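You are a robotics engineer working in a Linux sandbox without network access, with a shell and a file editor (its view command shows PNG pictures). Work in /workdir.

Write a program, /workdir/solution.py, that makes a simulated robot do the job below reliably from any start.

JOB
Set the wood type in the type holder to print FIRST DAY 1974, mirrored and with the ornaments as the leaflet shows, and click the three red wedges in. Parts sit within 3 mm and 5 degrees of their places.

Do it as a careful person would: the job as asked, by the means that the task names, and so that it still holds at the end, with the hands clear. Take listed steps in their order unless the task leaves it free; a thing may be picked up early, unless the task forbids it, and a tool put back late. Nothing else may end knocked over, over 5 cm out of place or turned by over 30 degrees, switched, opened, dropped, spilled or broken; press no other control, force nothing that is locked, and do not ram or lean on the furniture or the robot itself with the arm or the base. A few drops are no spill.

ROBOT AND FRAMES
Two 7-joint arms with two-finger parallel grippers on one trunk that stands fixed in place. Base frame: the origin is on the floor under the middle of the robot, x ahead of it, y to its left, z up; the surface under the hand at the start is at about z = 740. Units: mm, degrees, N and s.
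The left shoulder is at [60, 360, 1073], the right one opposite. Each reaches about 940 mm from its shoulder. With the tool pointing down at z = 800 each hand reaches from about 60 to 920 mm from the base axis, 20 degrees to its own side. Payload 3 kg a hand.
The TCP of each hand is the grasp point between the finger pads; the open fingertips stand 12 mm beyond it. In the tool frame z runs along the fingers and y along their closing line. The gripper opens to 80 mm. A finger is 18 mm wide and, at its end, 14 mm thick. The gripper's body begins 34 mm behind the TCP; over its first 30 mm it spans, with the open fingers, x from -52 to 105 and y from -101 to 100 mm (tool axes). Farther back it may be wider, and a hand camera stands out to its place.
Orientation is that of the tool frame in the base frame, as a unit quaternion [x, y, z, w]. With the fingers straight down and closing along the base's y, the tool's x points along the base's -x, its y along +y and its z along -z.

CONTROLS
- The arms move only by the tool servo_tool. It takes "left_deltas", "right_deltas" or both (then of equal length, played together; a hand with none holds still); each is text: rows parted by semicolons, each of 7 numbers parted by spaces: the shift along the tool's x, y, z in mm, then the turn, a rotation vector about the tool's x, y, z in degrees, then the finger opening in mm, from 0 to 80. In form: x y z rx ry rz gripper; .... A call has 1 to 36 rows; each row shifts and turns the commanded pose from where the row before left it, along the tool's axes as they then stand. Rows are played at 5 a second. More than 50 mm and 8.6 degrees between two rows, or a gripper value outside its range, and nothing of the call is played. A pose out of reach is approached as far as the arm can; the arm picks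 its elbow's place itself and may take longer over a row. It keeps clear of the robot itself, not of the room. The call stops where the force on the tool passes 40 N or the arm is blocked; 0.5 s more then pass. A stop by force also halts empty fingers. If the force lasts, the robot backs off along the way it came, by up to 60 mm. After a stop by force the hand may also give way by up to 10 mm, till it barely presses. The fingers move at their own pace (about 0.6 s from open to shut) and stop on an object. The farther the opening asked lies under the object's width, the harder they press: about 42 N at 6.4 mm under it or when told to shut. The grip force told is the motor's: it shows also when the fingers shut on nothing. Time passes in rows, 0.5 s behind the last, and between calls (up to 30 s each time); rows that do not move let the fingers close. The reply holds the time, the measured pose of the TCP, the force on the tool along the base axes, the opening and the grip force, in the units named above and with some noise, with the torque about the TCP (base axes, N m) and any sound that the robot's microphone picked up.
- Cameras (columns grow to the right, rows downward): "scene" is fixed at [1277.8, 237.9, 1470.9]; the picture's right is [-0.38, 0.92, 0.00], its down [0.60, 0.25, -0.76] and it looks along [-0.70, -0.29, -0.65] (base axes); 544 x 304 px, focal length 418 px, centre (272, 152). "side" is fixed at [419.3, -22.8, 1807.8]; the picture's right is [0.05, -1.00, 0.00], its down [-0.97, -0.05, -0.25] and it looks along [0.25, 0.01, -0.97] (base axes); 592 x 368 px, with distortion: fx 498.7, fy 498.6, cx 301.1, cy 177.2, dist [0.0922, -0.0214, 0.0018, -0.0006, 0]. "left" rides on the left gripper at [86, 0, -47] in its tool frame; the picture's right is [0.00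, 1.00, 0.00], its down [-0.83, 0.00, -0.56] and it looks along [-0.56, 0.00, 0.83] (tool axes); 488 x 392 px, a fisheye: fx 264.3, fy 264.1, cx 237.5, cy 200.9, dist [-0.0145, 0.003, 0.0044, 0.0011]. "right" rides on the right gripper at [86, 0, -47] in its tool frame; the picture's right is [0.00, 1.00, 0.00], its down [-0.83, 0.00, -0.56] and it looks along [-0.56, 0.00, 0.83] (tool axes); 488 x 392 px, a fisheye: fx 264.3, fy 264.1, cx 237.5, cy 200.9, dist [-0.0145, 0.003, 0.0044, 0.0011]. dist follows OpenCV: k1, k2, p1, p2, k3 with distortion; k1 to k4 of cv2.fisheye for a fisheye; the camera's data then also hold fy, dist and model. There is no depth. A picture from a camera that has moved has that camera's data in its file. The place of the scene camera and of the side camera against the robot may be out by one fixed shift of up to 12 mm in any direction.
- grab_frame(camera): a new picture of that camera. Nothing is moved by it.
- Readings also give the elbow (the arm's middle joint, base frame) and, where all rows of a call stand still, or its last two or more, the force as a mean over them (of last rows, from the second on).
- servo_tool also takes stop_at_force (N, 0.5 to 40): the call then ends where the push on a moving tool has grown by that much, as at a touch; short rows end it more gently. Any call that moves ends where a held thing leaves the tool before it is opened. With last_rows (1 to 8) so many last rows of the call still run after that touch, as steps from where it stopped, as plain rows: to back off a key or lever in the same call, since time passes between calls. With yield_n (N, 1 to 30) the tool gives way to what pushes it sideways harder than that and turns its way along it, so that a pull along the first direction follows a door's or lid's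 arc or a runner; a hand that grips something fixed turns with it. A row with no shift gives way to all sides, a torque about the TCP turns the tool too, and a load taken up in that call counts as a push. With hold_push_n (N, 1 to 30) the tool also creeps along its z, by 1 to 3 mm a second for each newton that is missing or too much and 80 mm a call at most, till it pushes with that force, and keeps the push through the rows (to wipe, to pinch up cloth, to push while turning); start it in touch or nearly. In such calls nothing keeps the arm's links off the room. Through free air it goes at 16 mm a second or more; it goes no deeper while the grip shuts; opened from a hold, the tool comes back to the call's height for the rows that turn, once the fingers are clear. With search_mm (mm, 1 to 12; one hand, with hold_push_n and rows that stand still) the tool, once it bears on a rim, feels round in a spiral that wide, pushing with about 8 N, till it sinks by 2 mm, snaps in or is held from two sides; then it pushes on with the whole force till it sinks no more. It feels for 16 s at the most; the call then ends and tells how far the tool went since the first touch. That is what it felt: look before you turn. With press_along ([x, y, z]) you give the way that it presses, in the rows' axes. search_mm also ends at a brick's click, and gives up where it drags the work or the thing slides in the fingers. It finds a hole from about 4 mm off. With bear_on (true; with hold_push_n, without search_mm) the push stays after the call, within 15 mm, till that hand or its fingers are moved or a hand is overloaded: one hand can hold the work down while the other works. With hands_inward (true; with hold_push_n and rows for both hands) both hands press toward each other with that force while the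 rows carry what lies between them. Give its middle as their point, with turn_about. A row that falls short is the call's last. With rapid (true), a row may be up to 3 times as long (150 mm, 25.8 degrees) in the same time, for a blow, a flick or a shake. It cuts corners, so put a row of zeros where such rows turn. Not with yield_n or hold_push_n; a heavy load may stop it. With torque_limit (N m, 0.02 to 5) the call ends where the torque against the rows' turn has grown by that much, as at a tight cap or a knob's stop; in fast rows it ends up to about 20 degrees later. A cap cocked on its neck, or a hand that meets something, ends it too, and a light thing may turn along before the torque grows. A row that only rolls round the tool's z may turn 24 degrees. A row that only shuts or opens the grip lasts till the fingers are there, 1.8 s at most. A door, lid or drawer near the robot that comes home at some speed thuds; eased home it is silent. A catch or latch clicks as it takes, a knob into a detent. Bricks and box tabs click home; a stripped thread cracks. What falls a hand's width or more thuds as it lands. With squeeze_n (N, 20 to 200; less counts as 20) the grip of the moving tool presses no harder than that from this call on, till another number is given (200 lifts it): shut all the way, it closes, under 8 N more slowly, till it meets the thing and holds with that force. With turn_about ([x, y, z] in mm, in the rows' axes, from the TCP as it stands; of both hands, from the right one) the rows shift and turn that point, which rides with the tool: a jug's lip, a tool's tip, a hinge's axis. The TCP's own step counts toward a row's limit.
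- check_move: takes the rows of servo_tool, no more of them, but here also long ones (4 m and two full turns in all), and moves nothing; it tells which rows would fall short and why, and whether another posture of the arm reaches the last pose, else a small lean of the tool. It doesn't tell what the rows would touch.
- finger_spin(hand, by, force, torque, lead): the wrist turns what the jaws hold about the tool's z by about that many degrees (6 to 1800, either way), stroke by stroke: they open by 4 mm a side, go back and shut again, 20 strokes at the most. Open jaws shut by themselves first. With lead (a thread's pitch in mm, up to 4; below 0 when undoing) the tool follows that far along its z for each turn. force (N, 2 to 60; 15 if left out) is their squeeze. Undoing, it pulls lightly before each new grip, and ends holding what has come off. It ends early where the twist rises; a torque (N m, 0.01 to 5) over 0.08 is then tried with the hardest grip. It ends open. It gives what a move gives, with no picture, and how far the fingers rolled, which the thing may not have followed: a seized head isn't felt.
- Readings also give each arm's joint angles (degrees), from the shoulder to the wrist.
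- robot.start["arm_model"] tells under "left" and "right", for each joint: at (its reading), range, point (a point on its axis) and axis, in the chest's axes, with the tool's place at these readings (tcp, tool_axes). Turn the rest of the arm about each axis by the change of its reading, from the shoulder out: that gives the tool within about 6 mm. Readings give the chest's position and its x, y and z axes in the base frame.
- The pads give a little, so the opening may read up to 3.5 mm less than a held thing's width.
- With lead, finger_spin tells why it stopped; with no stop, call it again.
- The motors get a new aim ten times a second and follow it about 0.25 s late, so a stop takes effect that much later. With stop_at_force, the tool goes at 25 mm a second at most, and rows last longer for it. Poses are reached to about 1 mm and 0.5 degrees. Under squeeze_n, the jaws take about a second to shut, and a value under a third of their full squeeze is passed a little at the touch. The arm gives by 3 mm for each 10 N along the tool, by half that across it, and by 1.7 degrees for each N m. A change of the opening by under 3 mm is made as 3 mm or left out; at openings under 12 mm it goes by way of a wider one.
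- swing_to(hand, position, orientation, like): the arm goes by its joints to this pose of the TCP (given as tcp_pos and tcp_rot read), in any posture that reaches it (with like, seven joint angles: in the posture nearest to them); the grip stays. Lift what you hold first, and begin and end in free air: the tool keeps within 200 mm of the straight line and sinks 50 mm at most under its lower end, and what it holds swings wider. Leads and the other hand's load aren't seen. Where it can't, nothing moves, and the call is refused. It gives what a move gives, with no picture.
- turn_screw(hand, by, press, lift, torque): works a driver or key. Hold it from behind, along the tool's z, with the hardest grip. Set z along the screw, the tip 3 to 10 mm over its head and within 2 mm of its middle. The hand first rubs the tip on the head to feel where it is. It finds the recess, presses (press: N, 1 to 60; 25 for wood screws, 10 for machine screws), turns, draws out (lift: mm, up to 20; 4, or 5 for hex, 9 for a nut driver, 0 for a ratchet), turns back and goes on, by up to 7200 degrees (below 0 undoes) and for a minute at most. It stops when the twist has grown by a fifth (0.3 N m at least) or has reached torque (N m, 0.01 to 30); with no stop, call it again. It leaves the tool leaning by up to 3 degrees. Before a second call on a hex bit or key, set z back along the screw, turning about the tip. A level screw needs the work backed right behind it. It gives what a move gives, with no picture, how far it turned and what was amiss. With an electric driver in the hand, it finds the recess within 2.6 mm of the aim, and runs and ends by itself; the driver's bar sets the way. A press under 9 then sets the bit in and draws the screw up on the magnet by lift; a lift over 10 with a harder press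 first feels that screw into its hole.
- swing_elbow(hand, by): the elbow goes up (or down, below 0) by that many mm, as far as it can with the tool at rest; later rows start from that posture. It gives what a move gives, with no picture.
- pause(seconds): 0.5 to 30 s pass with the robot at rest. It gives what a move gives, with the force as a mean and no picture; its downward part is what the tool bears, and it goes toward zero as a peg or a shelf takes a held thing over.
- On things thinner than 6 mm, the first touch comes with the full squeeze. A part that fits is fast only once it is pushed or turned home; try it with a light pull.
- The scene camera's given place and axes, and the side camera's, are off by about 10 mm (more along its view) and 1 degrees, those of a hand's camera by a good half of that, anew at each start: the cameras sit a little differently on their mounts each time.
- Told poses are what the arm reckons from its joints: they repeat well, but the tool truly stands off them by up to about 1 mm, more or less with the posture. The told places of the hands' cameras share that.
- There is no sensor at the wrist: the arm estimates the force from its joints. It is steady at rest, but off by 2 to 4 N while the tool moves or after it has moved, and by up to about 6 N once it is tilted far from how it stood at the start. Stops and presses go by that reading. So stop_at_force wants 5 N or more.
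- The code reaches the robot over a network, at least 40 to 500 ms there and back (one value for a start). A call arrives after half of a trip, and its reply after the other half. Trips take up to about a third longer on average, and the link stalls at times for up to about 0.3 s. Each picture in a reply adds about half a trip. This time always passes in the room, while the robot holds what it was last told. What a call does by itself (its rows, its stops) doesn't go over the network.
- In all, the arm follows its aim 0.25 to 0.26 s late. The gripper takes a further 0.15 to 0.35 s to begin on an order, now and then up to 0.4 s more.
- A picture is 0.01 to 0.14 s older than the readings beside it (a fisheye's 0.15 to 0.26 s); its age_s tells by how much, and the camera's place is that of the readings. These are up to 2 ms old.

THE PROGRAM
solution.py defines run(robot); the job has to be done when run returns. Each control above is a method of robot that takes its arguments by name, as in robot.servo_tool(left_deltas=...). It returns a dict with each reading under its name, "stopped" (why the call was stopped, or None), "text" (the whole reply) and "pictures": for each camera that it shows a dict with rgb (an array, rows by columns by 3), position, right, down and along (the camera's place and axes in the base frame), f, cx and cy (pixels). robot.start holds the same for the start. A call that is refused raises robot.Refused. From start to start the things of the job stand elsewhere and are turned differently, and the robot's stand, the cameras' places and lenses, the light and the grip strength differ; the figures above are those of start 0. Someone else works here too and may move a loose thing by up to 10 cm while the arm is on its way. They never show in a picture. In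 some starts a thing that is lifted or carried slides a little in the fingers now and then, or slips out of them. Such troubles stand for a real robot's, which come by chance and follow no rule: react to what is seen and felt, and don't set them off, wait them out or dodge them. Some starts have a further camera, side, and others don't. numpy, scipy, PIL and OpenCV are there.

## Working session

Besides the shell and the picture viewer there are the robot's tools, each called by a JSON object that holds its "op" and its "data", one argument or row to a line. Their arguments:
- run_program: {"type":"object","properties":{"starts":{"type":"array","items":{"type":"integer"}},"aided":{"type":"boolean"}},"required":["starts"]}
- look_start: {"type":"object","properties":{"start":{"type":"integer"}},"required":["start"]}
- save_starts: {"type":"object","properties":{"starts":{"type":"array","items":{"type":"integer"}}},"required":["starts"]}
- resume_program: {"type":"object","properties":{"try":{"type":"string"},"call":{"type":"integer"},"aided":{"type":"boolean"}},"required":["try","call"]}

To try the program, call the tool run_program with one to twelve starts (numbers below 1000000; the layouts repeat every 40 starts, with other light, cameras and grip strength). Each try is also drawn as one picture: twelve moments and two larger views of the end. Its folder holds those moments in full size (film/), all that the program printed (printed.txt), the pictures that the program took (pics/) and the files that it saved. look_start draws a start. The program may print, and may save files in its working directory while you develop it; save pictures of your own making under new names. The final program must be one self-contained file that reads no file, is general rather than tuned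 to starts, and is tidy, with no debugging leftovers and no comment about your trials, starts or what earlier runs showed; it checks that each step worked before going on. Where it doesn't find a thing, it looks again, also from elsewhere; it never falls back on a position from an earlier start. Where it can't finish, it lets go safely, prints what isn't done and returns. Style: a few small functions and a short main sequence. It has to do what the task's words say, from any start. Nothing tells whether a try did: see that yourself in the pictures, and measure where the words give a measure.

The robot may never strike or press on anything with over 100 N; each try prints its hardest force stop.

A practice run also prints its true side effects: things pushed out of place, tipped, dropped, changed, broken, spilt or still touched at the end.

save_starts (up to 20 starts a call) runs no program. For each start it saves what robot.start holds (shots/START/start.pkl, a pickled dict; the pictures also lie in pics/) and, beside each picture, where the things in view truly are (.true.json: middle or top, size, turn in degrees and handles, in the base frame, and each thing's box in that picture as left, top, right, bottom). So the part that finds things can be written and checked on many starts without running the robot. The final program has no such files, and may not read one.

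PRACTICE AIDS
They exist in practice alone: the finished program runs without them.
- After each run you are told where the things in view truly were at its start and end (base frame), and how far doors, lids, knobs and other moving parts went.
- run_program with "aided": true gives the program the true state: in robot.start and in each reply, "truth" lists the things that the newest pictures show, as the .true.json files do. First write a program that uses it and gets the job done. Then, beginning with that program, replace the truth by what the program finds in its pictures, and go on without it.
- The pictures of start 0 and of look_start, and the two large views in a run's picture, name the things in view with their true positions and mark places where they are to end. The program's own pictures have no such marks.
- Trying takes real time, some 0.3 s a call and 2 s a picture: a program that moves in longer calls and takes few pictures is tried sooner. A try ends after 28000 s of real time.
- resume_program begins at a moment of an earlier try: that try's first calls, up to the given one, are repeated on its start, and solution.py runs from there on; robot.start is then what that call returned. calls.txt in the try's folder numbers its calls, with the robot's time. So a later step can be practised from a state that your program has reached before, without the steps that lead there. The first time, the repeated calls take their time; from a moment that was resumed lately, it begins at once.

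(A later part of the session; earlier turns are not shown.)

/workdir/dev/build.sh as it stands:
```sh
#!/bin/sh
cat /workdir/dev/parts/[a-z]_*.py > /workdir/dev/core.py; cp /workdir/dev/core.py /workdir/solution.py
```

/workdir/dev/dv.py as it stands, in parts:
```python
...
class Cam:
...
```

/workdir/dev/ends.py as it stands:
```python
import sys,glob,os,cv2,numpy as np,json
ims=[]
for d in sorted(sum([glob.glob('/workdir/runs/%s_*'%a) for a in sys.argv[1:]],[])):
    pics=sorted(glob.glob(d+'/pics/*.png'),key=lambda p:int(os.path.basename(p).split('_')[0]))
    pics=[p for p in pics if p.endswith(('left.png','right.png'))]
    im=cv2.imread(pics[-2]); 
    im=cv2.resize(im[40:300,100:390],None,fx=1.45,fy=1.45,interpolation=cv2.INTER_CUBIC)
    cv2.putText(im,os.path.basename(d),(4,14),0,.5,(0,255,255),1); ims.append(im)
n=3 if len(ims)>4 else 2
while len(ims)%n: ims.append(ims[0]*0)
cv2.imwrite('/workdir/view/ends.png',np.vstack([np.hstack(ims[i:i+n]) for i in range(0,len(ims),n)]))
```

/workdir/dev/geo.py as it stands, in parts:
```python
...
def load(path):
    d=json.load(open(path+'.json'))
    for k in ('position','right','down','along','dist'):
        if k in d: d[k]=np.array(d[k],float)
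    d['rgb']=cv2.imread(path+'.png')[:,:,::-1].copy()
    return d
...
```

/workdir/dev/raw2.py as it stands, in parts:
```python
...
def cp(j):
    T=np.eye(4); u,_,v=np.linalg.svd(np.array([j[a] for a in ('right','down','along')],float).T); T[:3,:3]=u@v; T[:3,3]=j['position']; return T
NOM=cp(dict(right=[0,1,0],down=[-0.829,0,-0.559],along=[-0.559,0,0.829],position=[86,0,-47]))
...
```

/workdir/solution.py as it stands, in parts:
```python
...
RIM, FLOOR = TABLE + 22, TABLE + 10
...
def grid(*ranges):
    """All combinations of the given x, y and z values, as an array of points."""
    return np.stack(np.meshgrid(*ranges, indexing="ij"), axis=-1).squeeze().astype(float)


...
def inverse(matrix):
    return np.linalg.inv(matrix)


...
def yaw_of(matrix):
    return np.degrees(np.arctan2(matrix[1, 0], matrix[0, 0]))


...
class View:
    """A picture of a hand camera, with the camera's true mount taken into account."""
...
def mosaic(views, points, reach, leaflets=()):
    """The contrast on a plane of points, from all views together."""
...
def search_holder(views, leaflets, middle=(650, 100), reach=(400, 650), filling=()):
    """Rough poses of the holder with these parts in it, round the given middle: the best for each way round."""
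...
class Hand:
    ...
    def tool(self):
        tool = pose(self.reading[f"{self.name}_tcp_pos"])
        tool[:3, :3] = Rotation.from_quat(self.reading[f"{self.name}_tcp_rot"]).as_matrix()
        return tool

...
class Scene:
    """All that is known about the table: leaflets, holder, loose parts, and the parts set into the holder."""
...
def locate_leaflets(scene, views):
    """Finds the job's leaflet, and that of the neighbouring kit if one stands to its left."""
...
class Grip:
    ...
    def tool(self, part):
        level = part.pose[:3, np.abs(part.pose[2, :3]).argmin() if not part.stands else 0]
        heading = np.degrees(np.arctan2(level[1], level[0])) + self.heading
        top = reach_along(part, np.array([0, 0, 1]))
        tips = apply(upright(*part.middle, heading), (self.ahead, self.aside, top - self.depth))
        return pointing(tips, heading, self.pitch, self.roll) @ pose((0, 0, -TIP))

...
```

{"op": "run_program", "data": {
  "starts": [1041,1042,1043,1044,1045,1046,1047,1048,1049,1050,1051,1052]
}}

```text
start 1041: the program ran to its end; ended at 826 s after 495 calls; force stops 0; side effects: none; picture: runs/051_start1041/film.png
truly, at the start (base frame, mm): type holder middle [700.0, 197.0, 751.0], turned -87.0 degrees; letter f type middle [755.0, -168.0, 752.0], turned -43.0 degrees; letter i type middle [773.0, 57.0, 752.0], turned 146.0 degrees; letter r type middle [654.0, 423.0, 752.0], turned 159.0 degrees; letter s type middle [625.0, 17.0, 752.0], turned -169.0 degrees; letter t type middle [807.0, 351.0, 752.0], turned 87.0 degrees; letter d type middle [571.0, 251.0, 752.0], turned 134.0 degrees; letter a type middle [608.0, 231.0, 752.0], turned -174.0 degrees; letter y type middle [734.0, 400.0, 752.0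], turned -154.0 degrees; post horn type middle [505.0, 155.0, 752.0], turned 30.0 degrees; star type middle [576.0, 420.0, 752.0], turned -87.0 degrees; figure one type middle [587.0, 36.0, 752.0], turned 140.0 degrees; figure nine type middle [764.0, 538.0, 752.0], turned -38.0 degrees; figure seven type middle [768.0, 350.0, 752.0], turned -56.0 degrees; figure four type middle [513.0, 273.0, 752.0], turned 65.0 degrees; star type middle [564.0, 299.0, 752.0], turned 96.0 degrees
truly, at the end (base frame, mm): type holder middle [700.0, 197.0, 751.0], turned -87.0 degrees; letter f type middle [737.0, 141.0, 762.0], turned -86.0 degrees; letter i type middle [737.0, 152.0, 762.0], turned 94.0 degrees; letter r type middle [736.0, 165.0, 762.0], turned -86.0 degrees; letter s type middle [735.0, 180.0, 762.0], turned 93.0 degrees; letter t type middle [734.0, 195.0, 762.0], turned -86.0 degrees; letter d type middle [704.0, 133.0, 762.0], turned -87.0 degrees; letter a type middle [703.0, 150.0, 762.0], turned -87.0 degrees; letter y type middle [702.0, 166.0, 762.0], turned -87.0 degrees; post horn type middle [701.0, 191.0, 762.0], turned -87.0 degrees; star type middle [671.0, 128.0, 762.0], turned -87.0 degrees; figure one type middle [670.0, 142.0, 762.0], turned -87.0 degrees; figure nine type middle [669.0, 155.0, 762.0], turned -86.0 degrees; figure seven type middle [669.0, 169.0, 762.0], turned -86.0 degrees; figure four type middle [668.0, 184.0, 762.0], turned -86.0 degrees; star type middle [667.0, 200.0, 762.0], turned 93.0 degrees
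The type is set and the three wedges have clicked in.

start 1042: the program ran to its end; ended at 1010 s after 487 calls; force stops 0; side effects: none; picture: runs/051_start1042/film.png
truly, at the start (base frame, mm): type holder middle [708.0, 35.0, 751.0], turned 176.0 degrees; letter f type middle [699.0, 144.0, 752.0], turned 157.0 degrees; letter i type middle [762.0, -117.0, 752.0], turned -67.0 degrees; letter r type middle [834.0, 358.0, 752.0], turned 29.0 degrees; letter s type middle [506.0, 72.0, 752.0], turned 106.0 degrees; letter t type middle [524.0, 135.0, 752.0], turned 1.0 degrees; letter d type middle [747.0, -260.0, 752.0], turned 105.0 degrees; letter a type middle [778.0, 172.0, 752.0], turned -144.0 degrees; letter y type middle [898.0, 292.0, 752.0], turned 46.0 degrees; post horn type middle [736.0, -177.0, 752.0], turned 45.0 degrees; star type middle [633.0, 376.0, 752.0], turned -47.0 degrees; figure one type middle [623.0, -146.0, 752.0], turned 47.0 degrees; figure nine type middle [526.0, 336.0, 752.0], turned -130.0 degrees; figure seven type middle [584.0, -120.0, 752.0], turned 154.0 degrees; figure four type middle [738.0, 318.0, 752.0], turned 87.0 degrees; star type middle [697.0, 225.0, 752.0], turned 30.0 degrees
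truly, at the end (base frame, mm): type holder middle [708.0, 35.0, 751.0], turned 176.0 degrees; letter f type middle [647.0, 6.0, 762.0], turned 177.0 degrees; letter i type middle [659.0, 5.0, 762.0], turned 176.0 degrees; letter r type middle [672.0, 4.0, 762.0], turned 176.0 degrees; letter s type middle [686.0, 3.0, 762.0], turned 176.0 degrees; letter t type middle [701.0, 2.0, 762.0], turned 176.0 degrees; letter d type middle [645.0, 40.0, 762.0], turned 176.0 degrees; letter a type middle [661.0, 38.0, 762.0], turned 176.0 degrees; letter y type middle [678.0, 37.0, 762.0], turned 176.0 degrees; post horn type middle [703.0, 35.0, 762.0], turned 176.0 degrees; star type middle [717.0, 68.0, 762.0], turned -4.0 degrees; figure one type middle [658.0, 72.0, 762.0], turned 175.0 degrees; figure nine type middle [671.0, 72.0, 762.0], turned 175.0 degrees; figure seven type middle [685.0, 70.0, 762.0], turned 175.0 degrees; figure four type middle [700.0, 69.0, 762.0], turned 176.0 degrees; star type middle [644.0, 74.0, 762.0], turned -5.0 degrees
While setting the Y: the part's face can't be read from there.
The type is set and the three wedges have clicked in.

start 1043: the program ran to its end; ended at 1244 s after 602 calls; force stops 0; side effects: none; picture: runs/051_start1043/film.png
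truly, at the start (base frame, mm): type holder middle [725.0, 140.0, 751.0], turned -90.0 degrees; letter f type middle [641.0, 35.0, 752.0], turned -77.0 degrees; letter i type middle [854.0, 59.0, 752.0], turned -138.0 degrees; letter r type middle [851.0, 345.0, 752.0], turned 64.0 degrees; letter s type middle [624.0, -54.0, 752.0], turned 138.0 degrees; letter t type middle [614.0, 151.0, 752.0], turned -142.0 degrees; letter d type middle [669.0, -65.0, 752.0], turned -75.0 degrees; letter a type middle [799.0, 21.0, 752.0], turned -104.0 degrees; letter y type middle [565.0, 186.0, 752.0], turned -40.0 degrees; post horn type middle [786.0, 299.0, 752.0], turned -62.0 degrees; star type middle [627.0, 396.0, 752.0], turned -101.0 degrees; figure one type middle [803.0, -39.0, 752.0], turned -47.0 degrees; figure nine type middle [521.0, 242.0, 752.0], turned -122.0 degrees; figure seven type middle [621.0, 356.0, 752.0], turned 11.0 degrees; figure four type middle [838.0, 224.0, 752.0], turned 67.0 degrees; star type middle [649.0, 285.0, 752.0], turned -70.0 degrees
truly, at the end (base frame, mm): type holder middle [725.0, 140.0, 751.0], turned -90.0 degrees; letter f type middle [759.0, 82.0, 762.0], turned -90.0 degrees; letter i type middle [759.0, 94.0, 762.0], turned -90.0 degrees; letter r type middle [759.0, 106.0, 762.0], turned -90.0 degrees; letter s type middle [758.0, 121.0, 762.0], turned 90.0 degrees; letter t type middle [758.0, 136.0, 762.0], turned -90.0 degrees; letter d type middle [725.0, 77.0, 762.0], turned -90.0 degrees; letter a type middle [725.0, 93.0, 762.0], turned -90.0 degrees; letter y type middle [725.0, 110.0, 762.0], turned -90.0 degrees; post horn type middle [725.0, 135.0, 762.0], turned -90.0 degrees; star type middle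 [692.0, 74.0, 762.0], turned -90.0 degrees; figure one type middle [691.0, 88.0, 762.0], turned -90.0 degrees; figure nine type middle [692.0, 100.0, 762.0], turned -90.0 degrees; figure seven type middle [691.0, 114.0, 762.0], turned -90.0 degrees; figure four type middle [691.0, 129.0, 762.0], turned -90.0 degrees; star type middle [692.0, 146.0, 762.0], turned -90.0 degrees
The type is set and the three wedges have clicked in.

start 1044: the program ran to its end; ended at 907 s after 489 calls; force stops 0; side effects: none; picture: runs/051_start1044/film.png
truly, at the start (base frame, mm): type holder middle [657.0, -11.0, 751.0], turned -112.0 degrees; letter f type middle [534.0, -160.0, 752.0], turned -33.0 degrees; letter i type middle [781.0, 191.0, 752.0], turned 137.0 degrees; letter r type middle [737.0, 253.0, 752.0], turned -176.0 degrees; letter s type middle [545.0, 96.0, 752.0], turned 2.0 degrees; letter t type middle [629.0, 225.0, 752.0], turned 3.0 degrees; letter d type middle [470.0, -4.0, 752.0], turned 7.0 degrees; letter a type middle [809.0, 87.0, 752.0], turned -174.0 degrees; letter y type middle [812.0, 236.0, 752.0], turned 125.0 degrees; post horn type middle [675.0, -216.0, 752.0], turned 33.0 degrees; star type middle [604.0, 359.0, 752.0], turned 90.0 degrees; figure one type middle [784.0, -49.0, 752.0], turned 30.0 degrees; figure nine type middle [819.0, 294.0, 752.0], turned 168.0 degrees; figure seven type middle [807.0, 10.0, 752.0], turned 88.0 degrees; figure four type middle [463.0, 105.0, 752.0], turned -162.0 degrees; star type middle [735.0, 181.0, 752.0], turned -152.0 degrees
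truly, at the end (base frame, mm): type holder middle [657.0, -11.0, 751.0], turned -112.0 degrees; letter f type middle [666.0, -77.0, 762.0], turned -112.0 degrees; letter i type middle [670.0, -66.0, 762.0], turned 68.0 degrees; letter r type middle [675.0, -54.0, 762.0], turned -113.0 degrees; letter s type middle [681.0, -41.0, 762.0], turned -113.0 degrees; letter t type middle [686.0, -27.0, 762.0], turned -113.0 degrees; letter d type middle [633.0, -70.0, 762.0], turned -112.0 degrees; letter a type middle [639.0, -54.0, 762.0], turned -112.0 degrees; letter y type middle [646.0, -39.0, 762.0], turned -112.0 degrees; post horn type middle [655.0, -16.0, 762.0], turned -112.0 degrees; star type middle [628.0, 7.0, 762.0], turned 68.0 degrees; figure one type middle [606.0, -47.0, 762.0], turned -112.0 degrees; figure nine type middle [611.0, -35.0, 762.0], turned -112.0 degrees; figure seven type middle [616.0, -22.0, 762.0], turned -112.0 degrees; figure four type middle [622.0, -8.0, 762.0], turned -112.0 degrees; star type middle [601.0, -60.0, 762.0], turned 68.0 degrees
The type is set and the three wedges have clicked in.

start 1045: the program ran to its end; ended at 1247 s after 639 calls; force stops 0; side effects: none; picture: runs/051_start1045/film.png
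truly, at the start (base frame, mm): type holder middle [814.0, 224.0, 751.0], turned -122.0 degrees; letter f type middle [695.0, 262.0, 752.0], turned -23.0 degrees; letter i type middle [682.0, 162.0, 752.0], turned -48.0 degrees; letter r type middle [733.0, 544.0, 752.0], turned 161.0 degrees; letter s type middle [571.0, 40.0, 752.0], turned 139.0 degrees; letter t type middle [624.0, 272.0, 752.0], turned 160.0 degrees; letter d type middle [747.0, -50.0, 752.0], turned -72.0 degrees; letter a type middle [725.0, 29.0, 752.0], turned 147.0 degrees; letter y type middle [830.0, 435.0, 752.0], turned -23.0 degrees; post horn type middle [557.0, -90.0, 752.0], turned 160.0 degrees; star type middle [765.0, 409.0, 752.0], turned -120.0 degrees; figure one type middle [831.0, 55.0, 752.0], turned -44.0 degrees; figure nine type middle [898.0, 517.0, 752.0], turned -50.0 degrees; figure seven type middle [892.0, 414.0, 752.0], turned -31.0 degrees; figure four type middle [663.0, 361.0, 752.0], turned 68.0 degrees; star type middle [720.0, 388.0, 752.0], turned 47.0 degrees
truly, at the end (base frame, mm): type holder middle [814.0, 224.0, 751.0], turned -122.0 degrees; letter f type middle [812.0, 157.0, 762.0], turned -122.0 degrees; letter i type middle [818.0, 166.0, 762.0], turned -122.0 degrees; letter r type middle [824.0, 177.0, 762.0], turned -122.0 degrees; letter s type middle [832.0, 189.0, 762.0], turned -122.0 degrees; letter t type middle [840.0, 202.0, 762.0], turned -122.0 degrees; letter d type middle [780.0, 170.0, 762.0], turned -122.0 degrees; letter a type middle [789.0, 183.0, 762.0], turned -122.0 degrees; letter y type middle [797.0, 198.0, 762.0], turned -122.0 degrees; post horn type middle [811.0, 219.0, 762.0], turned -122.0 degrees; star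 type middle [788.0, 246.0, 762.0], turned -122.0 degrees; figure one type middle [757.0, 197.0, 762.0], turned -122.0 degrees; figure nine type middle [764.0, 208.0, 762.0], turned -122.0 degrees; figure seven type middle [772.0, 219.0, 762.0], turned -122.0 degrees; figure four type middle [779.0, 232.0, 762.0], turned -123.0 degrees; star type middle [750.0, 185.0, 762.0], turned 58.0 degrees
While setting the 9: the part's face can't be read from there.
While setting the 7: the part's face can't be read from there.
While setting the wedge: the part's face can't be read from there.
The type is set and the three wedges have clicked in.

start 1046: the program ran to its end; ended at 923 s after 507 calls; force stops 0; side effects: none; picture: runs/051_start1046/film.png
truly, at the start (base frame, mm): type holder middle [751.0, 160.0, 751.0], turned -93.0 degrees; letter f type middle [582.0, -23.0, 752.0], turned 50.0 degrees; letter i type middle [756.0, 530.0, 752.0], turned -50.0 degrees; letter r type middle [545.0, 467.0, 752.0], turned -149.0 degrees; letter s type middle [692.0, -226.0, 752.0], turned 115.0 degrees; letter t type middle [714.0, 366.0, 752.0], turned -100.0 degrees; letter d type middle [614.0, 198.0, 752.0], turned -93.0 degrees; letter a type middle [558.0, 129.0, 752.0], turned -44.0 degrees; letter y type middle [620.0, 390.0, 752.0], turned -172.0 degrees; post horn type middle [563.0, 245.0, 752.0], turned -131.0 degrees; star type middle [620.0, 455.0, 752.0], turned -122.0 degrees; figure one type middle [837.0, 262.0, 752.0], turned -36.0 degrees; figure nine type middle [770.0, 444.0, 752.0], turned -151.0 degrees; figure seven type middle [795.0, 356.0, 752.0], turned 91.0 degrees; figure four type middle [821.0, 516.0,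 752.0], turned 46.0 degrees; star type middle [774.0, 301.0, 752.0], turned -112.0 degrees
truly, at the end (base frame, mm): type holder middle [750.0, 160.0, 751.0], turned -93.0 degrees; letter f type middle [781.0, 100.0, 762.0], turned -93.0 degrees; letter i type middle [781.0, 112.0, 762.0], turned -93.0 degrees; letter r type middle [782.0, 124.0, 762.0], turned -93.0 degrees; letter s type middle [783.0, 139.0, 762.0], turned 87.0 degrees; letter t type middle [784.0, 154.0, 762.0], turned -93.0 degrees; letter d type middle [747.0, 96.0, 762.0], turned -92.0 degrees; letter a type middle [748.0, 113.0, 762.0], turned -92.0 degrees; letter y type middle [749.0, 130.0, 762.0], turned -92.0 degrees; post horn type middle [749.0, 154.0, 762.0], turned -92.0 degrees; star type middle [714.0, 95.0, 762.0], turned -93.0 degrees; figure one type middle [714.0, 109.0, 762.0], turned -93.0 degrees; figure nine type middle [715.0, 122.0, 762.0], turned -93.0 degrees; figure seven type middle [716.0, 136.0, 762.0], turned -93.0 degrees; figure four type middle [716.0, 151.0, 762.0], turned -93.0 degrees; star type middle [717.0, 167.0, 762.0], turned -93.0 degrees
The type is set and the three wedges have clicked in.

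start 1047: the program ran to its end; ended at 985 s after 528 calls; force stops 0; side effects: none; picture: runs/051_start1047/film.png
truly, at the start (base frame, mm): type holder middle [702.0, -17.0, 751.0], turned 93.0 degrees; letter f type middle [586.0, -158.0, 752.0], turned -65.0 degrees; letter i type middle [502.0, 25.0, 752.0], turned 93.0 degrees; letter r type middle [481.0, 318.0, 752.0], turned 69.0 degrees; letter s type middle [491.0, -208.0, 752.0], turned -80.0 degrees; letter t type middle [777.0, 228.0, 752.0], turned 31.0 degrees; letter d type middle [729.0, -164.0, 752.0], turned -11.0 degrees; letter a type middle [571.0, 2.0, 752.0], turned -17.0 degrees; letter y type middle [567.0, 91.0, 752.0], turned 156.0 degrees; post horn type middle [641.0, -199.0, 752.0], turned 149.0 degrees; star type middle [563.0, 178.0, 752.0], turned 158.0 degrees; figure one type middle [786.0, -140.0, 752.0], turned 175.0 degrees; figure nine type middle [742.0, 366.0, 752.0], turned -108.0 degrees; figure seven type middle [615.0, 59.0, 752.0], turned -81.0 degrees; figure four type middle [617.0, 113.0, 752.0], turned 167.0 degrees; star type middle [733.0, 158.0, 752.0], turned -93.0 degrees
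truly, at the end (base frame, mm): type holder middle [702.0, -17.0, 751.0], turned 93.0 degrees; letter f type middle [665.0, 40.0, 762.0], turned 93.0 degrees; letter i type middle [666.0, 28.0, 762.0], turned 93.0 degrees; letter r type middle [667.0, 16.0, 762.0], turned 93.0 degrees; letter s type middle [668.0, 1.0, 762.0], turned -87.0 degrees; letter t type middle [668.0, -14.0, 762.0], turned 93.0 degrees; letter d type middle [699.0, 47.0, 762.0], turned 93.0 degrees; letter a type middle [699.0, 31.0, 762.0], turned 93.0 degrees; letter y type middle [701.0, 14.0, 762.0], turned 93.0 degrees; post horn type middle [702.0, -11.0, 762.0], turned 93.0 degrees; star type middle [736.0, -20.0, 762.0], turned 93.0 degrees; figure one type middle [733.0, 38.0, 762.0], turned 93.0 degrees; figure nine type middle [733.0, 25.0, 762.0], turned 93.0 degrees; figure seven type middle [734.0, 11.0, 762.0], turned 93.0 degrees; figure four type middle [735.0, -4.0, 762.0], turned 93.0 degrees; star type middle [732.0, 52.0, 762.0], turned -87.0 degrees
While setting the F: the F isn't as it was seen before.
While setting the R: the arm falls short.
While setting the R: the arm falls short.
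The type is set and the three wedges have clicked in.

start 1048: the program ran to its end; ended at 1268 s after 563 calls; force stops 0; side effects: none; picture: runs/051_start1048/film.png
truly, at the start (base frame, mm): type holder middle [682.0, 81.0, 751.0], turned -92.0 degrees; letter f type middle [591.0, -77.0, 752.0], turned 124.0 degrees; letter i type middle [780.0, 164.0, 752.0], turned -88.0 degrees; letter r type middle [556.0, 327.0, 752.0], turned 40.0 degrees; letter s type middle [755.0, -77.0, 752.0], turned -177.0 degrees; letter t type middle [547.0, 107.0, 752.0], turned 103.0 degrees; letter d type middle [484.0, 24.0, 752.0], turned -174.0 degrees; letter a type middle [711.0, -268.0, 752.0], turned 45.0 degrees; letter y type middle [561.0, 181.0, 752.0], turned 47.0 degrees; post horn type middle [767.0, -297.0, 752.0], turned 175.0 degrees; star type middle [511.0, 385.0, 752.0], turned -89.0 degrees; figure one type middle [606.0, -128.0, 752.0], turned -43.0 degrees; figure nine type middle [860.0, 357.0, 752.0], turned -79.0 degrees; figure seven type middle [744.0, 222.0, 752.0], turned 27.0 degrees; figure four type middle [697.0, 442.0, 752.0], turned 26.0 degrees; star type middle [675.0, 286.0, 752.0], turned -118.0 degrees
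truly, at the end (base frame, mm): type holder middle [682.0, 81.0, 751.0], turned -92.0 degrees; letter f type middle [714.0, 23.0, 762.0], turned -91.0 degrees; letter i type middle [715.0, 34.0, 762.0], turned -91.0 degrees; letter r type middle [715.0, 47.0, 762.0], turned -91.0 degrees; letter s type middle [715.0, 62.0, 762.0], turned -92.0 degrees; letter t type middle [716.0, 77.0, 762.0], turned -92.0 degrees; letter d type middle [681.0, 18.0, 762.0], turned -92.0 degrees; letter a type middle [681.0, 34.0, 762.0], turned -92.0 degrees; letter y type middle [682.0, 51.0, 762.0], turned -92.0 degrees; post horn type middle [683.0, 76.0, 762.0], turned -92.0 degrees; star type middle [649.0, 88.0, 762.0], turned -93.0 degrees; figure one type middle [647.0, 30.0, 762.0], turned -91.0 degrees; figure nine type middle [648.0, 43.0, 762.0], turned -91.0 degrees; figure seven type middle [648.0, 57.0, 762.0], turned -91.0 degrees; figure four type middle [649.0, 72.0, 762.0], turned -91.0 degrees; star type middle [647.0, 16.0, 762.0], turned -91.0 degrees
While setting the T: the T has slipped out of the fingers.
While setting the horn: the horn has slipped out of the fingers.
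While setting the wedge: the wedge isn't as it was seen before.
The type is set and the three wedges have clicked in.

start 1049: the program ran to its end; ended at 1026 s after 562 calls; force stops 0; side effects: none; picture: runs/051_start1049/film.png
truly, at the start (base frame, mm): type holder middle [676.0, -19.0, 751.0], turned -93.0 degrees; letter f type middle [525.0, -327.0, 752.0], turned 116.0 degrees; letter i type middle [580.0, 59.0, 752.0], turned 143.0 degrees; letter r type middle [709.0, 257.0, 752.0], turned -141.0 degrees; letter s type middle [660.0, -270.0, 752.0], turned 83.0 degrees; letter t type middle [668.0, 174.0, 752.0], turned 176.0 degrees; letter d type middle [536.0, -85.0, 752.0], turned -35.0 degrees; letter a type middle [517.0, -138.0, 752.0], turned -124.0 degrees; letter y type middle [626.0, 163.0, 752.0], turned 146.0 degrees; post horn type middle [752.0, -274.0, 752.0], turned 8.0 degrees; star type middle [498.0, 162.0, 752.0], turned -106.0 degrees; figure one type middle [570.0, -127.0, 752.0], turned 159.0 degrees; figure nine type middle [650.0, 362.0, 752.0], turned -50.0 degrees; figure seven type middle [851.0, 261.0, 752.0], turned 5.0 degrees; figure four type middle [505.0, 197.0, 752.0], turned 89.0 degrees; star type middle [731.0, 151.0, 752.0], turned -115.0 degrees
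truly, at the end (base frame, mm): type holder middle [676.0, -19.0, 751.0], turned -93.0 degrees; letter f type middle [707.0, -78.0, 762.0], turned -93.0 degrees; letter i type middle [707.0, -67.0, 762.0], turned -93.0 degrees; letter r type middle [708.0, -54.0, 762.0], turned -93.0 degrees; letter s type middle [708.0, -40.0, 762.0], turned 87.0 degrees; letter t type middle [710.0, -25.0, 762.0], turned -93.0 degrees; letter d type middle [673.0, -82.0, 762.0], turned -93.0 degrees; letter a type middle [674.0, -66.0, 762.0], turned -93.0 degrees; letter y type middle [675.0, -49.0, 762.0], turned -93.0 degrees; post horn type middle [676.0, -24.0, 762.0], turned -93.0 degrees; star type middle [639.0, -83.0, 762.0], turned -93.0 degrees; figure one type middle [640.0, -69.0, 762.0], turned -93.0 degrees; figure nine type middle [641.0, -57.0, 762.0], turned -93.0 degrees; figure seven type middle [642.0, -42.0, 762.0], turned -93.0 degrees; figure four type middle [642.0, -27.0, 762.0], turned -93.0 degrees; star type middle [643.0, -11.0, 762.0], turned -93.0 degrees
While setting the R: the arm falls short.
While setting the R: the arm falls short.
While setting the Y: stopped in row 8 (right hand): the held thing left the tool; the commanded pose is now the measured one.
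While setting the 4: the 4 has slipped out of the fingers.
The type is set and the three wedges have clicked in.

start 1050: the program ran to its end; ended at 904 s after 514 calls; force stops 0; side effects: none; picture: runs/051_start1050/film.png
truly, at the start (base frame, mm): type holder middle [656.0, 15.0, 751.0], turned -169.0 degrees; letter f type middle [705.0, -348.0, 752.0], turned -156.0 degrees; letter i type middle [610.0, 122.0, 752.0], turned -139.0 degrees; letter r type middle [648.0, 116.0, 752.0], turned 13.0 degrees; letter s type middle [655.0, -314.0, 752.0], turned 95.0 degrees; letter t type middle [614.0, -84.0, 752.0], turned 91.0 degrees; letter d type middle [604.0, -237.0, 752.0], turned -163.0 degrees; letter a type middle [679.0, -274.0, 752.0], turned -14.0 degrees; letter y type middle [786.0, 326.0, 752.0], turned 18.0 degrees; post horn type middle [791.0, -18.0, 752.0], turned -19.0 degrees; star type middle [658.0, 319.0, 752.0], turned -99.0 degrees; figure one type middle [552.0, -302.0, 752.0], turned -77.0 degrees; figure nine type middle [510.0, 308.0, 752.0], turned 144.0 degrees; figure seven type middle [689.0, 234.0, 752.0], turned -146.0 degrees; figure four type middle [847.0, 334.0, 752.0], turned -62.0 degrees; star type middle [744.0, 118.0, 752.0], turned -148.0 degrees
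truly, at the end (base frame, mm): type holder middle [656.0, 15.0, 751.0], turned -169.0 degrees; letter f type middle [605.0, -28.0, 762.0], turned -170.0 degrees; letter i type middle [617.0, -27.0, 762.0], turned -170.0 degrees; letter r type middle [629.0, -24.0, 762.0], turned -170.0 degrees; letter s type middle [644.0, -22.0, 762.0], turned 11.0 degrees; letter t type middle [658.0, -19.0, 762.0], turned -169.0 degrees; letter d type middle [594.0, 3.0, 762.0], turned -170.0 degrees; letter a type middle [610.0, 6.0, 762.0], turned -170.0 degrees; letter y type middle [627.0, 9.0, 762.0], turned -170.0 degrees; post horn type middle [651.0, 14.0, 762.0], turned -170.0 degrees; star type middle [656.0, 49.0, 762.0], turned -170.0 degrees; figure one type middle [598.0, 38.0, 762.0], turned -168.0 degrees; figure nine type middle [611.0, 40.0, 762.0], turned -168.0 degrees; figure seven type middle [625.0, 43.0, 762.0], turned -168.0 degrees; figure four type middle [641.0, 46.0, 762.0], turned -170.0 degrees; star type middle [585.0, 35.0, 762.0], turned -168.0 degrees
While setting the I: the arm falls short.
While setting the I: the arm falls short.
The type is set and the three wedges have clicked in.

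start 1051: the program ran to its end; ended at 1101 s after 530 calls; force stops 0; side effects: none; picture: runs/051_start1051/film.png
truly, at the start (base frame, mm): type holder middle [664.0, 24.0, 751.0], turned 83.0 degrees; letter f type middle [709.0, 177.0, 752.0], turned 143.0 degrees; letter i type middle [759.0, -110.0, 752.0], turned 69.0 degrees; letter r type middle [510.0, 357.0, 752.0], turned 66.0 degrees; letter s type middle [686.0, -334.0, 752.0], turned 135.0 degrees; letter t type middle [458.0, -38.0, 752.0], turned 78.0 degrees; letter d type middle [722.0, -169.0, 752.0], turned -127.0 degrees; letter a type middle [552.0, -2.0, 752.0], turned 12.0 degrees; letter y type middle [780.0, 78.0, 752.0], turned 126.0 degrees; post horn type middle [575.0, -278.0, 752.0], turned 148.0 degrees; star type middle [584.0, 213.0, 752.0], turned 58.0 degrees; figure one type middle [758.0, -160.0, 752.0], turned 173.0 degrees; figure nine type middle [827.0, 324.0, 752.0], turned 0.0 degrees; figure seven type middle [517.0, 58.0, 752.0], turned 18.0 degrees; figure four type middle [452.0, 167.0, 752.0], turned -122.0 degrees; star type middle [786.0, 127.0, 752.0], turned -80.0 degrees
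truly, at the end (base frame, mm): type holder middle [664.0, 24.0, 751.0], turned 83.0 degrees; letter f type middle [638.0, 86.0, 762.0], turned 84.0 degrees; letter i type middle [637.0, 74.0, 762.0], turned 83.0 degrees; letter r type middle [635.0, 62.0, 762.0], turned 83.0 degrees; letter s type middle [633.0, 47.0, 762.0], turned 84.0 degrees; letter t type middle [631.0, 32.0, 762.0], turned 83.0 degrees; letter d type middle [672.0, 87.0, 762.0], turned 82.0 degrees; letter a type middle [670.0, 71.0, 762.0], turned 83.0 degrees; letter y type middle [667.0, 54.0, 762.0], turned 83.0 degrees; post horn type middle [665.0, 30.0, 762.0], turned 83.0 degrees; star type middle [706.0, 86.0, 762.0], turned 83.0 degrees; figure one type middle [704.0, 72.0, 762.0], turned 83.0 degrees; figure nine type middle [702.0, 59.0, 762.0], turned 83.0 degrees; figure seven type middle [700.0, 45.0, 762.0], turned 83.0 degrees; figure four type middle [698.0, 30.0, 762.0], turned 82.0 degrees; star type middle [697.0, 14.0, 762.0], turned -98.0 degrees
While setting the star: the star isn't as it was seen before.
The type is set and the three wedges have clicked in.

start 1052: the program ran to its end; ended at 418 s after 229 calls; force stops 0; side effects: none; picture: runs/051_start1052/film.png
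truly, at the start (base frame, mm): type holder middle [659.0, 68.0, 751.0], turned 88.0 degrees; letter f type middle [610.0, -105.0, 752.0], turned -139.0 degrees; letter i type middle [775.0, 149.0, 752.0], turned 0.0 degrees; letter r type middle [488.0, 292.0, 752.0], turned 10.0 degrees; letter s type middle [778.0, -103.0, 752.0], turned -160.0 degrees; letter t type middle [497.0, 68.0, 752.0], turned 85.0 degrees; letter d type middle [628.0, -187.0, 752.0], turned -24.0 degrees; letter a type middle [750.0, -7.0, 752.0], turned 146.0 degrees; letter y type middle [756.0, 54.0, 752.0], turned -122.0 degrees; post horn type middle [764.0, -341.0, 752.0], turned -84.0 degrees; star type middle [689.0, 371.0, 752.0], turned -121.0 degrees; figure one type middle [723.0, -224.0, 752.0], turned -73.0 degrees; figure nine type middle [845.0, 294.0, 752.0], turned 60.0 degrees; figure seven type middle [669.0, 238.0, 752.0], turned 5.0 degrees; figure four type middle [423.0, 215.0, 752.0], turned 117.0 degrees; star type middle [569.0, 198.0, 752.0], turned 27.0 degrees
truly, at the end (base frame, mm): type holder middle [659.0, 68.0, 751.0], turned 88.0 degrees; letter f type middle [610.0, -105.0, 752.0], turned -139.0 degrees; letter i type middle [775.0, 149.0, 752.0], turned 0.0 degrees; letter r type middle [488.0, 292.0, 752.0], turned 10.0 degrees; letter s type middle [778.0, -103.0, 752.0], turned -160.0 degrees; letter t type middle [497.0, 68.0, 752.0], turned 85.0 degrees; letter d type middle [628.0, -187.0, 752.0], turned -24.0 degrees; letter a type middle [750.0, -7.0, 752.0], turned 146.0 degrees; letter y type middle [756.0, 54.0, 752.0], turned -122.0 degrees; post horn type middle [764.0, -341.0, 752.0], turned -84.0 degrees; star type middle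 [689.0, 371.0, 752.0], turned -121.0 degrees; figure one type middle [723.0, -224.0, 752.0], turned -73.0 degrees; figure nine type middle [845.0, 294.0, 752.0], turned 60.0 degrees; figure seven type middle [669.0, 238.0, 752.0], turned 5.0 degrees; figure four type middle [423.0, 215.0, 752.0], turned 117.0 degrees; star type middle [569.0, 198.0, 752.0], turned 27.0 degrees
While finding the things: the holder can't be measured.
While finding the things: the holder can't be measured.
While finding the things: the holder can't be measured.
Not done: finding the things has failed. Still to be set: ['F', 'I', 'R', 'S', 'T', 'D', 'A', 'Y', 'horn', 'star', '1', '9', '7', '4', 'star', 'waves', 'wedge', 'wedge', 'wedge']
```

```bash
cd /workdir/dev; python ends.py 051; cat raw2.py; cat dv.py; ls /workdir/runs/051_start1052 /workdir/runs/051_start1052/pics | head -40; ls /workdir/runs/051_start1052/pics | wc -l
```

```text
from dv import *
def cp(j):
    T=np.eye(4); u,_,v=np.linalg.svd(np.array([j[a] for a in ('right','down','along')],float).T); T[:3,:3]=u@v; T[:3,3]=j['position']; return T
NOM=cp(dict(right=[0,1,0],down=[-0.829,0,-0.559],along=[-0.559,0,0.829],position=[86,0,-47]))
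class RawRun:
    def __init__(s,folder,holder,upto=80):
        s.d='/workdir/runs/'+folder; s.cams={h:Cam() for h in ('left','right')}
        for c in s.cams.values(): c.held=None
        s.files={int(os.path.basename(p).split('_')[0]):p for p in glob.glob(s.d+'/pics/*.png') if p.endswith(('_left.png','_right.png'))}
        s.holder=holder
        for h,c in s.cams.items():
            ns=[n for n in sorted(s.files) if 0<n<upto and s.files[n].endswith(h+'.png')]
            vs=[s.view(n) for n in ns][-7:]
            fits=[(v,*fit_holder(v,holder,[],0.01)) for v in vs]; fits=[f for f in fits if f[2]>.85]
            c.mount,s.holder,m=solve_mount(c,[f[0] for f in fits],[f[1] for f in fits]); print(h,len(fits),m)
    def view(s,n,opening=80):
        p=s.files[n]; pic=json.load(open(p[:-3]+'json')); pic['rgb']=cv2.imread(p)[:,:,::-1].copy()
        return View(pic,s.cams['left' if p.endswith('left.png') else 'right'],cp(pic)@inverse(NOM),opening)
import pickle, time, sys, os, json, glob
import numpy as np, cv2
import core as C
from core import *
from geo import save, tile, load
np.set_printoptions(precision=2,suppress=True,linewidth=160)
class Cam:
    def __init__(s,m=None): s.mount=None; s.balance=None
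def toolof(rep,h):
    T=pose(rep[h+'_tcp_pos']); T[:3,:3]=Rotation.from_quat(rep[h+'_tcp_rot']).as_matrix(); return T
def logviews(path,cams):
    L=pickle.load(open(path,'rb'))
    for e in L: e['view']=View(e['pic'],cams[e['hand']],toolof(e['rep'],e['hand']),e['rep'][e['hand']+'_grip_width'])
    return L
def show_fit(view,part,others=(),n=130):
    s=Sighting(view,part,others); d=s.patch.draw(part.kind,part.pose).sum(0)
    rgb=s.patch.read(np.asarray(view.picture['rgb'])); e=np.zeros(s.used.shape,np.float32); 
    if s.used.any(): e[s.used]=s.errors(part.kind,part.pose)
    a=np.clip(cv2.resize(rgb,(n,n),interpolation=cv2.INTER_CUBIC)*1.3,0,255).astype(np.uint8)
    b=cv2.resize(np.clip(128+e*200,0,255).astype(np.uint8)*s.used,(n,n),interpolation=cv2.INTER_NEAREST)
    cs,_=cv2.findContours(np.uint8(cv2.resize(d,(n,n),interpolation=cv2.INTER_CUBIC)>.5),cv2.RETR_LIST,cv2.CHAIN_APPROX_NONE); cv2.drawContours(a,cs,-1,(0,255,0),1)
    cv2.putText(a,'%s %.2f'%(part.kind,part.misfit),(2,12),0,.4,(255,255,0),1)
    return np.vstack([a,np.dstack([b]*3)])
def show_holder(v,H,parts=(),sc=2):
    im=cv2.resize(np.asarray(v.picture['rgb']),None,fx=sc,fy=sc,interpolation=cv2.INTER_CUBIC); im=np.clip(im*1.4,0,255).astype(np.uint8)
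    pts,px,n,st,pk=rim_in_view(v,H,2,v.clear); pr=v.project(apply(H,pts)); d=((pr-px)*n).sum(1)
    for p,dd,s in zip(pr,d,st):
        cv2.circle(im,np.int32((p*sc+(sc-1)/2)*16).tolist(),20,(0,255,0) if abs(dd)<.8 and s>.3 else (255,0,0) if s>.3 else (0,0,255),-1,cv2.LINE_AA,4)
    return im
NAMES={'letter f type':'F','letter i type':'I','letter r type':'R','letter s type':'S','letter t type':'T','letter d type':'D','letter a type':'A','letter y type':'Y'}
def truth_of(s):
    out={}
    for f in glob.glob(f'/workdir/shots/{s%40}/pics/*.true.json'):
        t=json.load(open(f)); t=t if isinstance(t,list) else t['things']
        for x in t: out[(x['name'],tuple(np.round(np.array(x['centre'][:2])/5)))]=x
    return list(out.values())

def run_views(folder):
    """Views of a run, with the state at each."""
    out=[]; f=open(folder+'/views.pkl','rb')
    while True:
        try: out.append(pickle.load(f))
        except Exception: break
    pics=[p for p in sorted(glob.glob(folder+'/pics/*.png'),key=lambda p:int(os.path.basename(p).split('_')[0])) if p.endswith(('_left.png','_right.png'))]
    pics=pics[-len(out):]
    for e,p in zip(out,pics):
        e['file']=p
    return out
def view_of(e,later=None):
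    cam=Cam(); cam.mount=(later or e)['mount']; cam.balance=e['balance']; cam.held=e['held'] and Part(*e['held']); cam.tool=e['tool']
    pic=dict(e['pic']); pic['rgb']=cv2.imread(e['file'])[:,:,::-1].copy()
    return View(pic,cam,e['tool'],e['opening'])
def crop(view,point,r=40,n=360):
    px=view.project(point); rgb=np.asarray(view.picture['rgb']); 
    k=r*view.focal[0]/np.linalg.norm(view.eye-point)
    M=np.array([[2*k/n,0,px[0]-k],[0,2*k/n,px[1]-k]])
    return np.clip(cv2.warpAffine(rgb,M,(n,n),flags=cv2.INTER_CUBIC|cv2.WARP_INVERSE_MAP)*1.3,0,255).astype(np.uint8)
class Rb:
    start=pickle.load(open('/workdir/shots/0/start.pkl','rb'))
def scene_at(e):
    sc=Scene(Rb); sc.holder=e['holder']; sc.leaflets=e['leaflets']; sc.area=e['area']
    sc.fixtures=np.vstack([leaflet_points(l,i>0) for i,l in enumerate(sc.leaflets)])
    sc.loose=[Part(*p) for p in e['loose']]; sc.set=[Part(*p) for p in e['set']]
    return sc
/workdir/runs/051_start1052:
calls.txt
film
film.png
pics
printed.txt
solution.py

/workdir/runs/051_start1052/pics:
000_left.json
000_left.png
000_right.json
000_right.png
000_scene.json
000_scene.png
000_side.json
000_side.png
004_left.json
004_left.png
008_right.json
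008_right.png
012_left.json
012_left.png
015_left.json
015_left.png
017_left.json
017_left.png
020_left.json
020_left.png
022_left.json
022_left.png
025_left.json
025_left.png
027_left.json
027_left.png
030_left.json
030_left.png
032_left.json
032_left.png
036_right.json
224
```

View /workdir/view/ends.png

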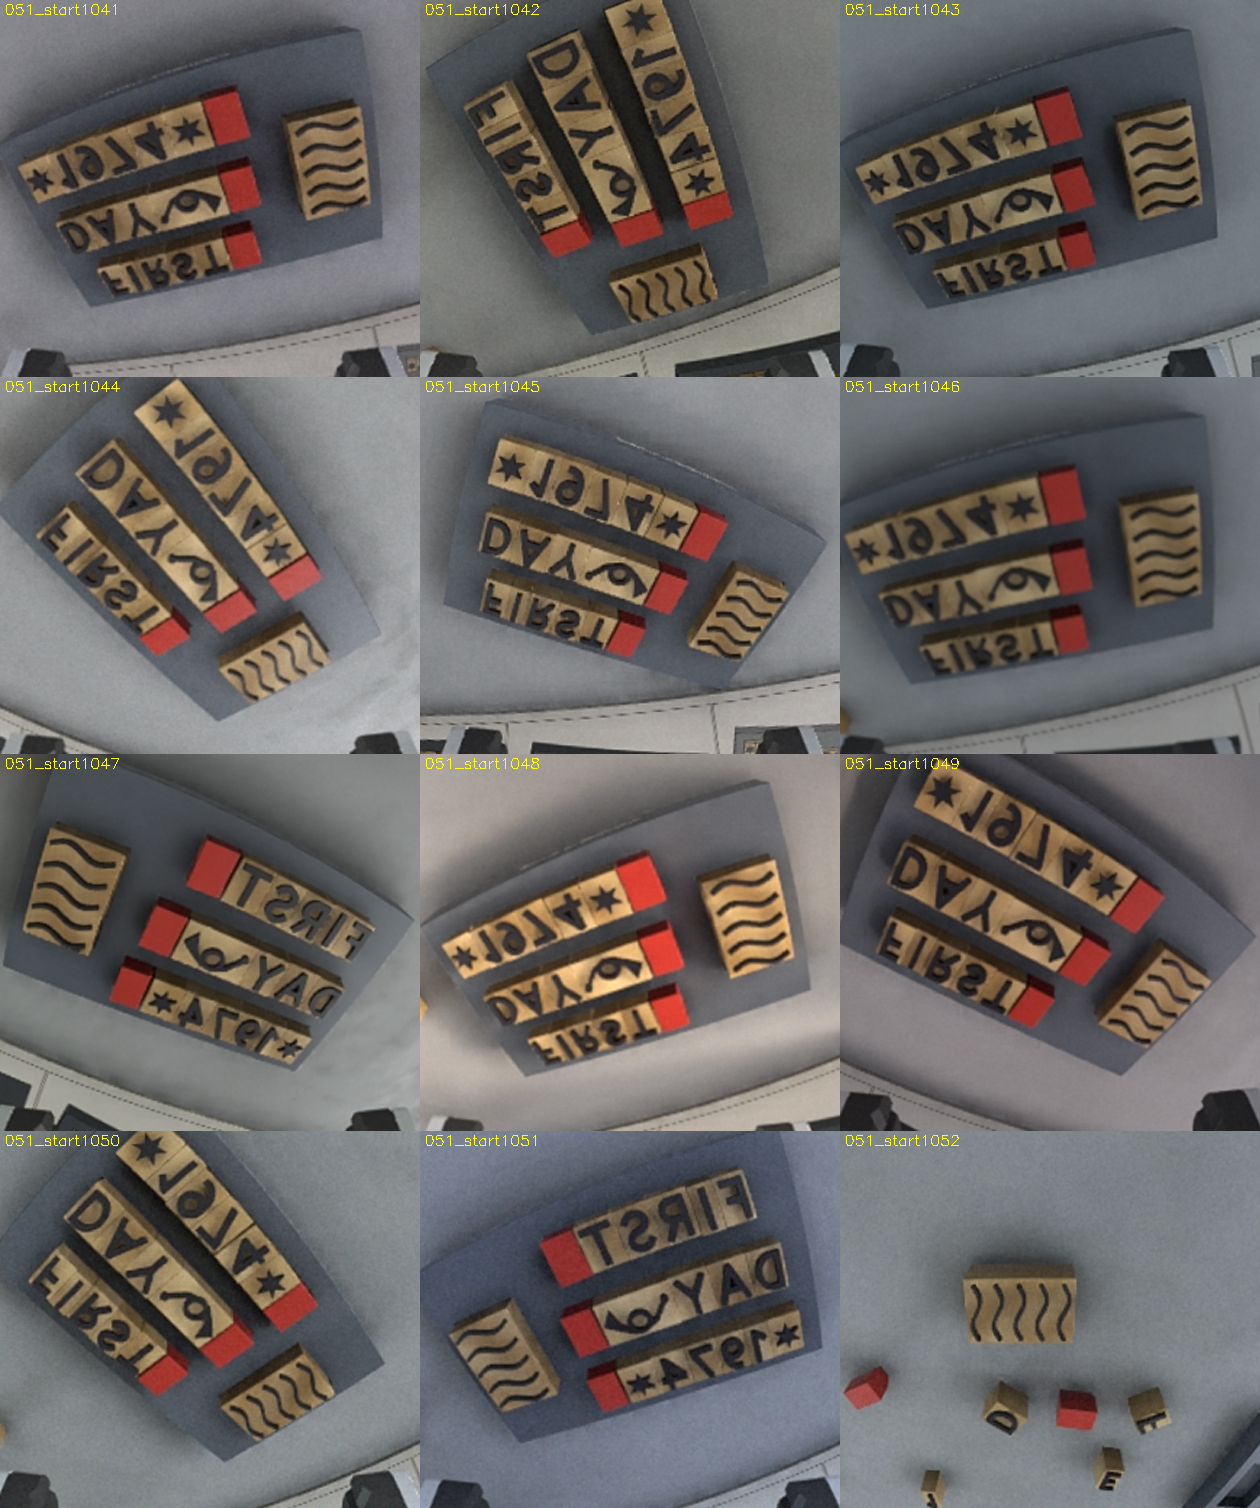

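```bash
cd /workdir/dev; sh build.sh >/dev/null; cp final_051.py /workdir/solution.py; cat > t110.py <<'EOF'
from raw2 import *
d='/workdir/runs/051_start1052'
files={int(os.path.basename(p).split('_')[0]):p for p in glob.glob(d+'/pics/*.png') if p.endswith(('_left.png','_right.png'))}
cams={h:Cam() for h in ('left','right')}
for c in cams.values(): c.held=None
def view(n):
    p=files[n]; pic=json.load(open(p[:-3]+'json')); pic['rgb']=cv2.imread(p)[:,:,::-1].copy()
    return View(pic,cams['left' if p.endswith('left.png') else 'right'],cp(pic)@inverse(NOM),80)
ns=[n for n in sorted(files) if n>0]
V=[view(n) for n in ns]
for n,v in list(zip(ns,V))[:40]: print(n,files[n][-9:-4],v.tool[:3,3])
sc=Scene(Rb); locate_leaflets(sc,V[:2]); print([ (l[:3,3],yaw_of(l)) for l in sc.leaflets])
views=V[2:20]
r=search_holder(views,sc.leaflets); print([(x[:3,3],yaw_of(x)) for x in r])
xs,ys=np.arange(250,1050,3.),np.arange(-550,750,3.)
im=mosaic(views,grid(xs,ys,RIM),7,sc.leaflets)
a=np.uint8(np.clip(128+im*200,0,255))[::-1,::-1]
a=cv2.resize(a,None,fx=2,fy=2)
cv2.imwrite('/workdir/view/a.png',a)
EOF
python t110.py
```

```text
4 _left [ 449.52  381.29 1001.17]
8 right [ 450.71  -99.75 1000.54]
12 _left [470.32 451.52 911.09]
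15 _left [615.21 451.23 911.2 ]
17 _left [759.81 452.01 911.3 ]
20 _left [760.61 291.02 910.89]
22 _left [614.59 291.29 910.46]
25 _left [470.81 291.66 910.49]
27 _left [471.09 131.05 911.35]
30 _left [615.3  131.76 910.97]
32 _left [759.48 131.75 910.64]
36 right [ 470.54 -309.93  910.55]
39 right [ 615.94 -309.7   910.86]
41 right [ 760.21 -309.02  912.28]
44 right [ 760.91 -139.3   910.78]
46 right [ 615.23 -139.91  911.27]
49 right [ 470.69 -139.29  910.76]
51 right [469.27  30.69 912.27]
54 right [615.46  30.42 910.29]
56 right [742.78  20.54 911.26]
59 right [ 592.92 -193.92  888.33]
61 right [ 602.69 -156.27  888.07]
64 right [ 590.36 -276.06  887.59]
66 right [ 542.81 -204.75  888.11]
69 right [ 604.66 -241.29  888.17]
71 right [ 632.87 -250.81  887.85]
74 right [ 567.4  -184.96  888.29]
76 right [ 555.77 -227.66  888.25]
79 right [ 592.45 -193.34  887.84]
81 right [ 601.98 -156.5   887.88]
84 right [ 590.9  -276.26  887.58]
86 right [ 541.49 -205.54  888.04]
89 right [ 605.67 -240.67  888.09]
91 right [ 633.01 -251.4   887.42]
94 right [ 566.72 -184.21  887.67]
96 right [ 555.36 -227.38  887.8 ]
100 _left [ 450.4   381.19 1001.43]
104 right [ 450.04  -99.53 1000.82]
107 _left [470.64 451.8  909.89]
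110 _left [614.8  451.93 911.48]
[(array([833.81, -24.44, 745.2 ]), np.float64(-1.0277772816326274)), (array([859.79, 675.27, 745.2 ]), np.float64(-0.9831529944939796))]
[(array([ 601., -217.,  762.]), np.float64(114.00000000000001)), (array([637.,  53., 762.]), np.float64(-84.00000000000003))]
```

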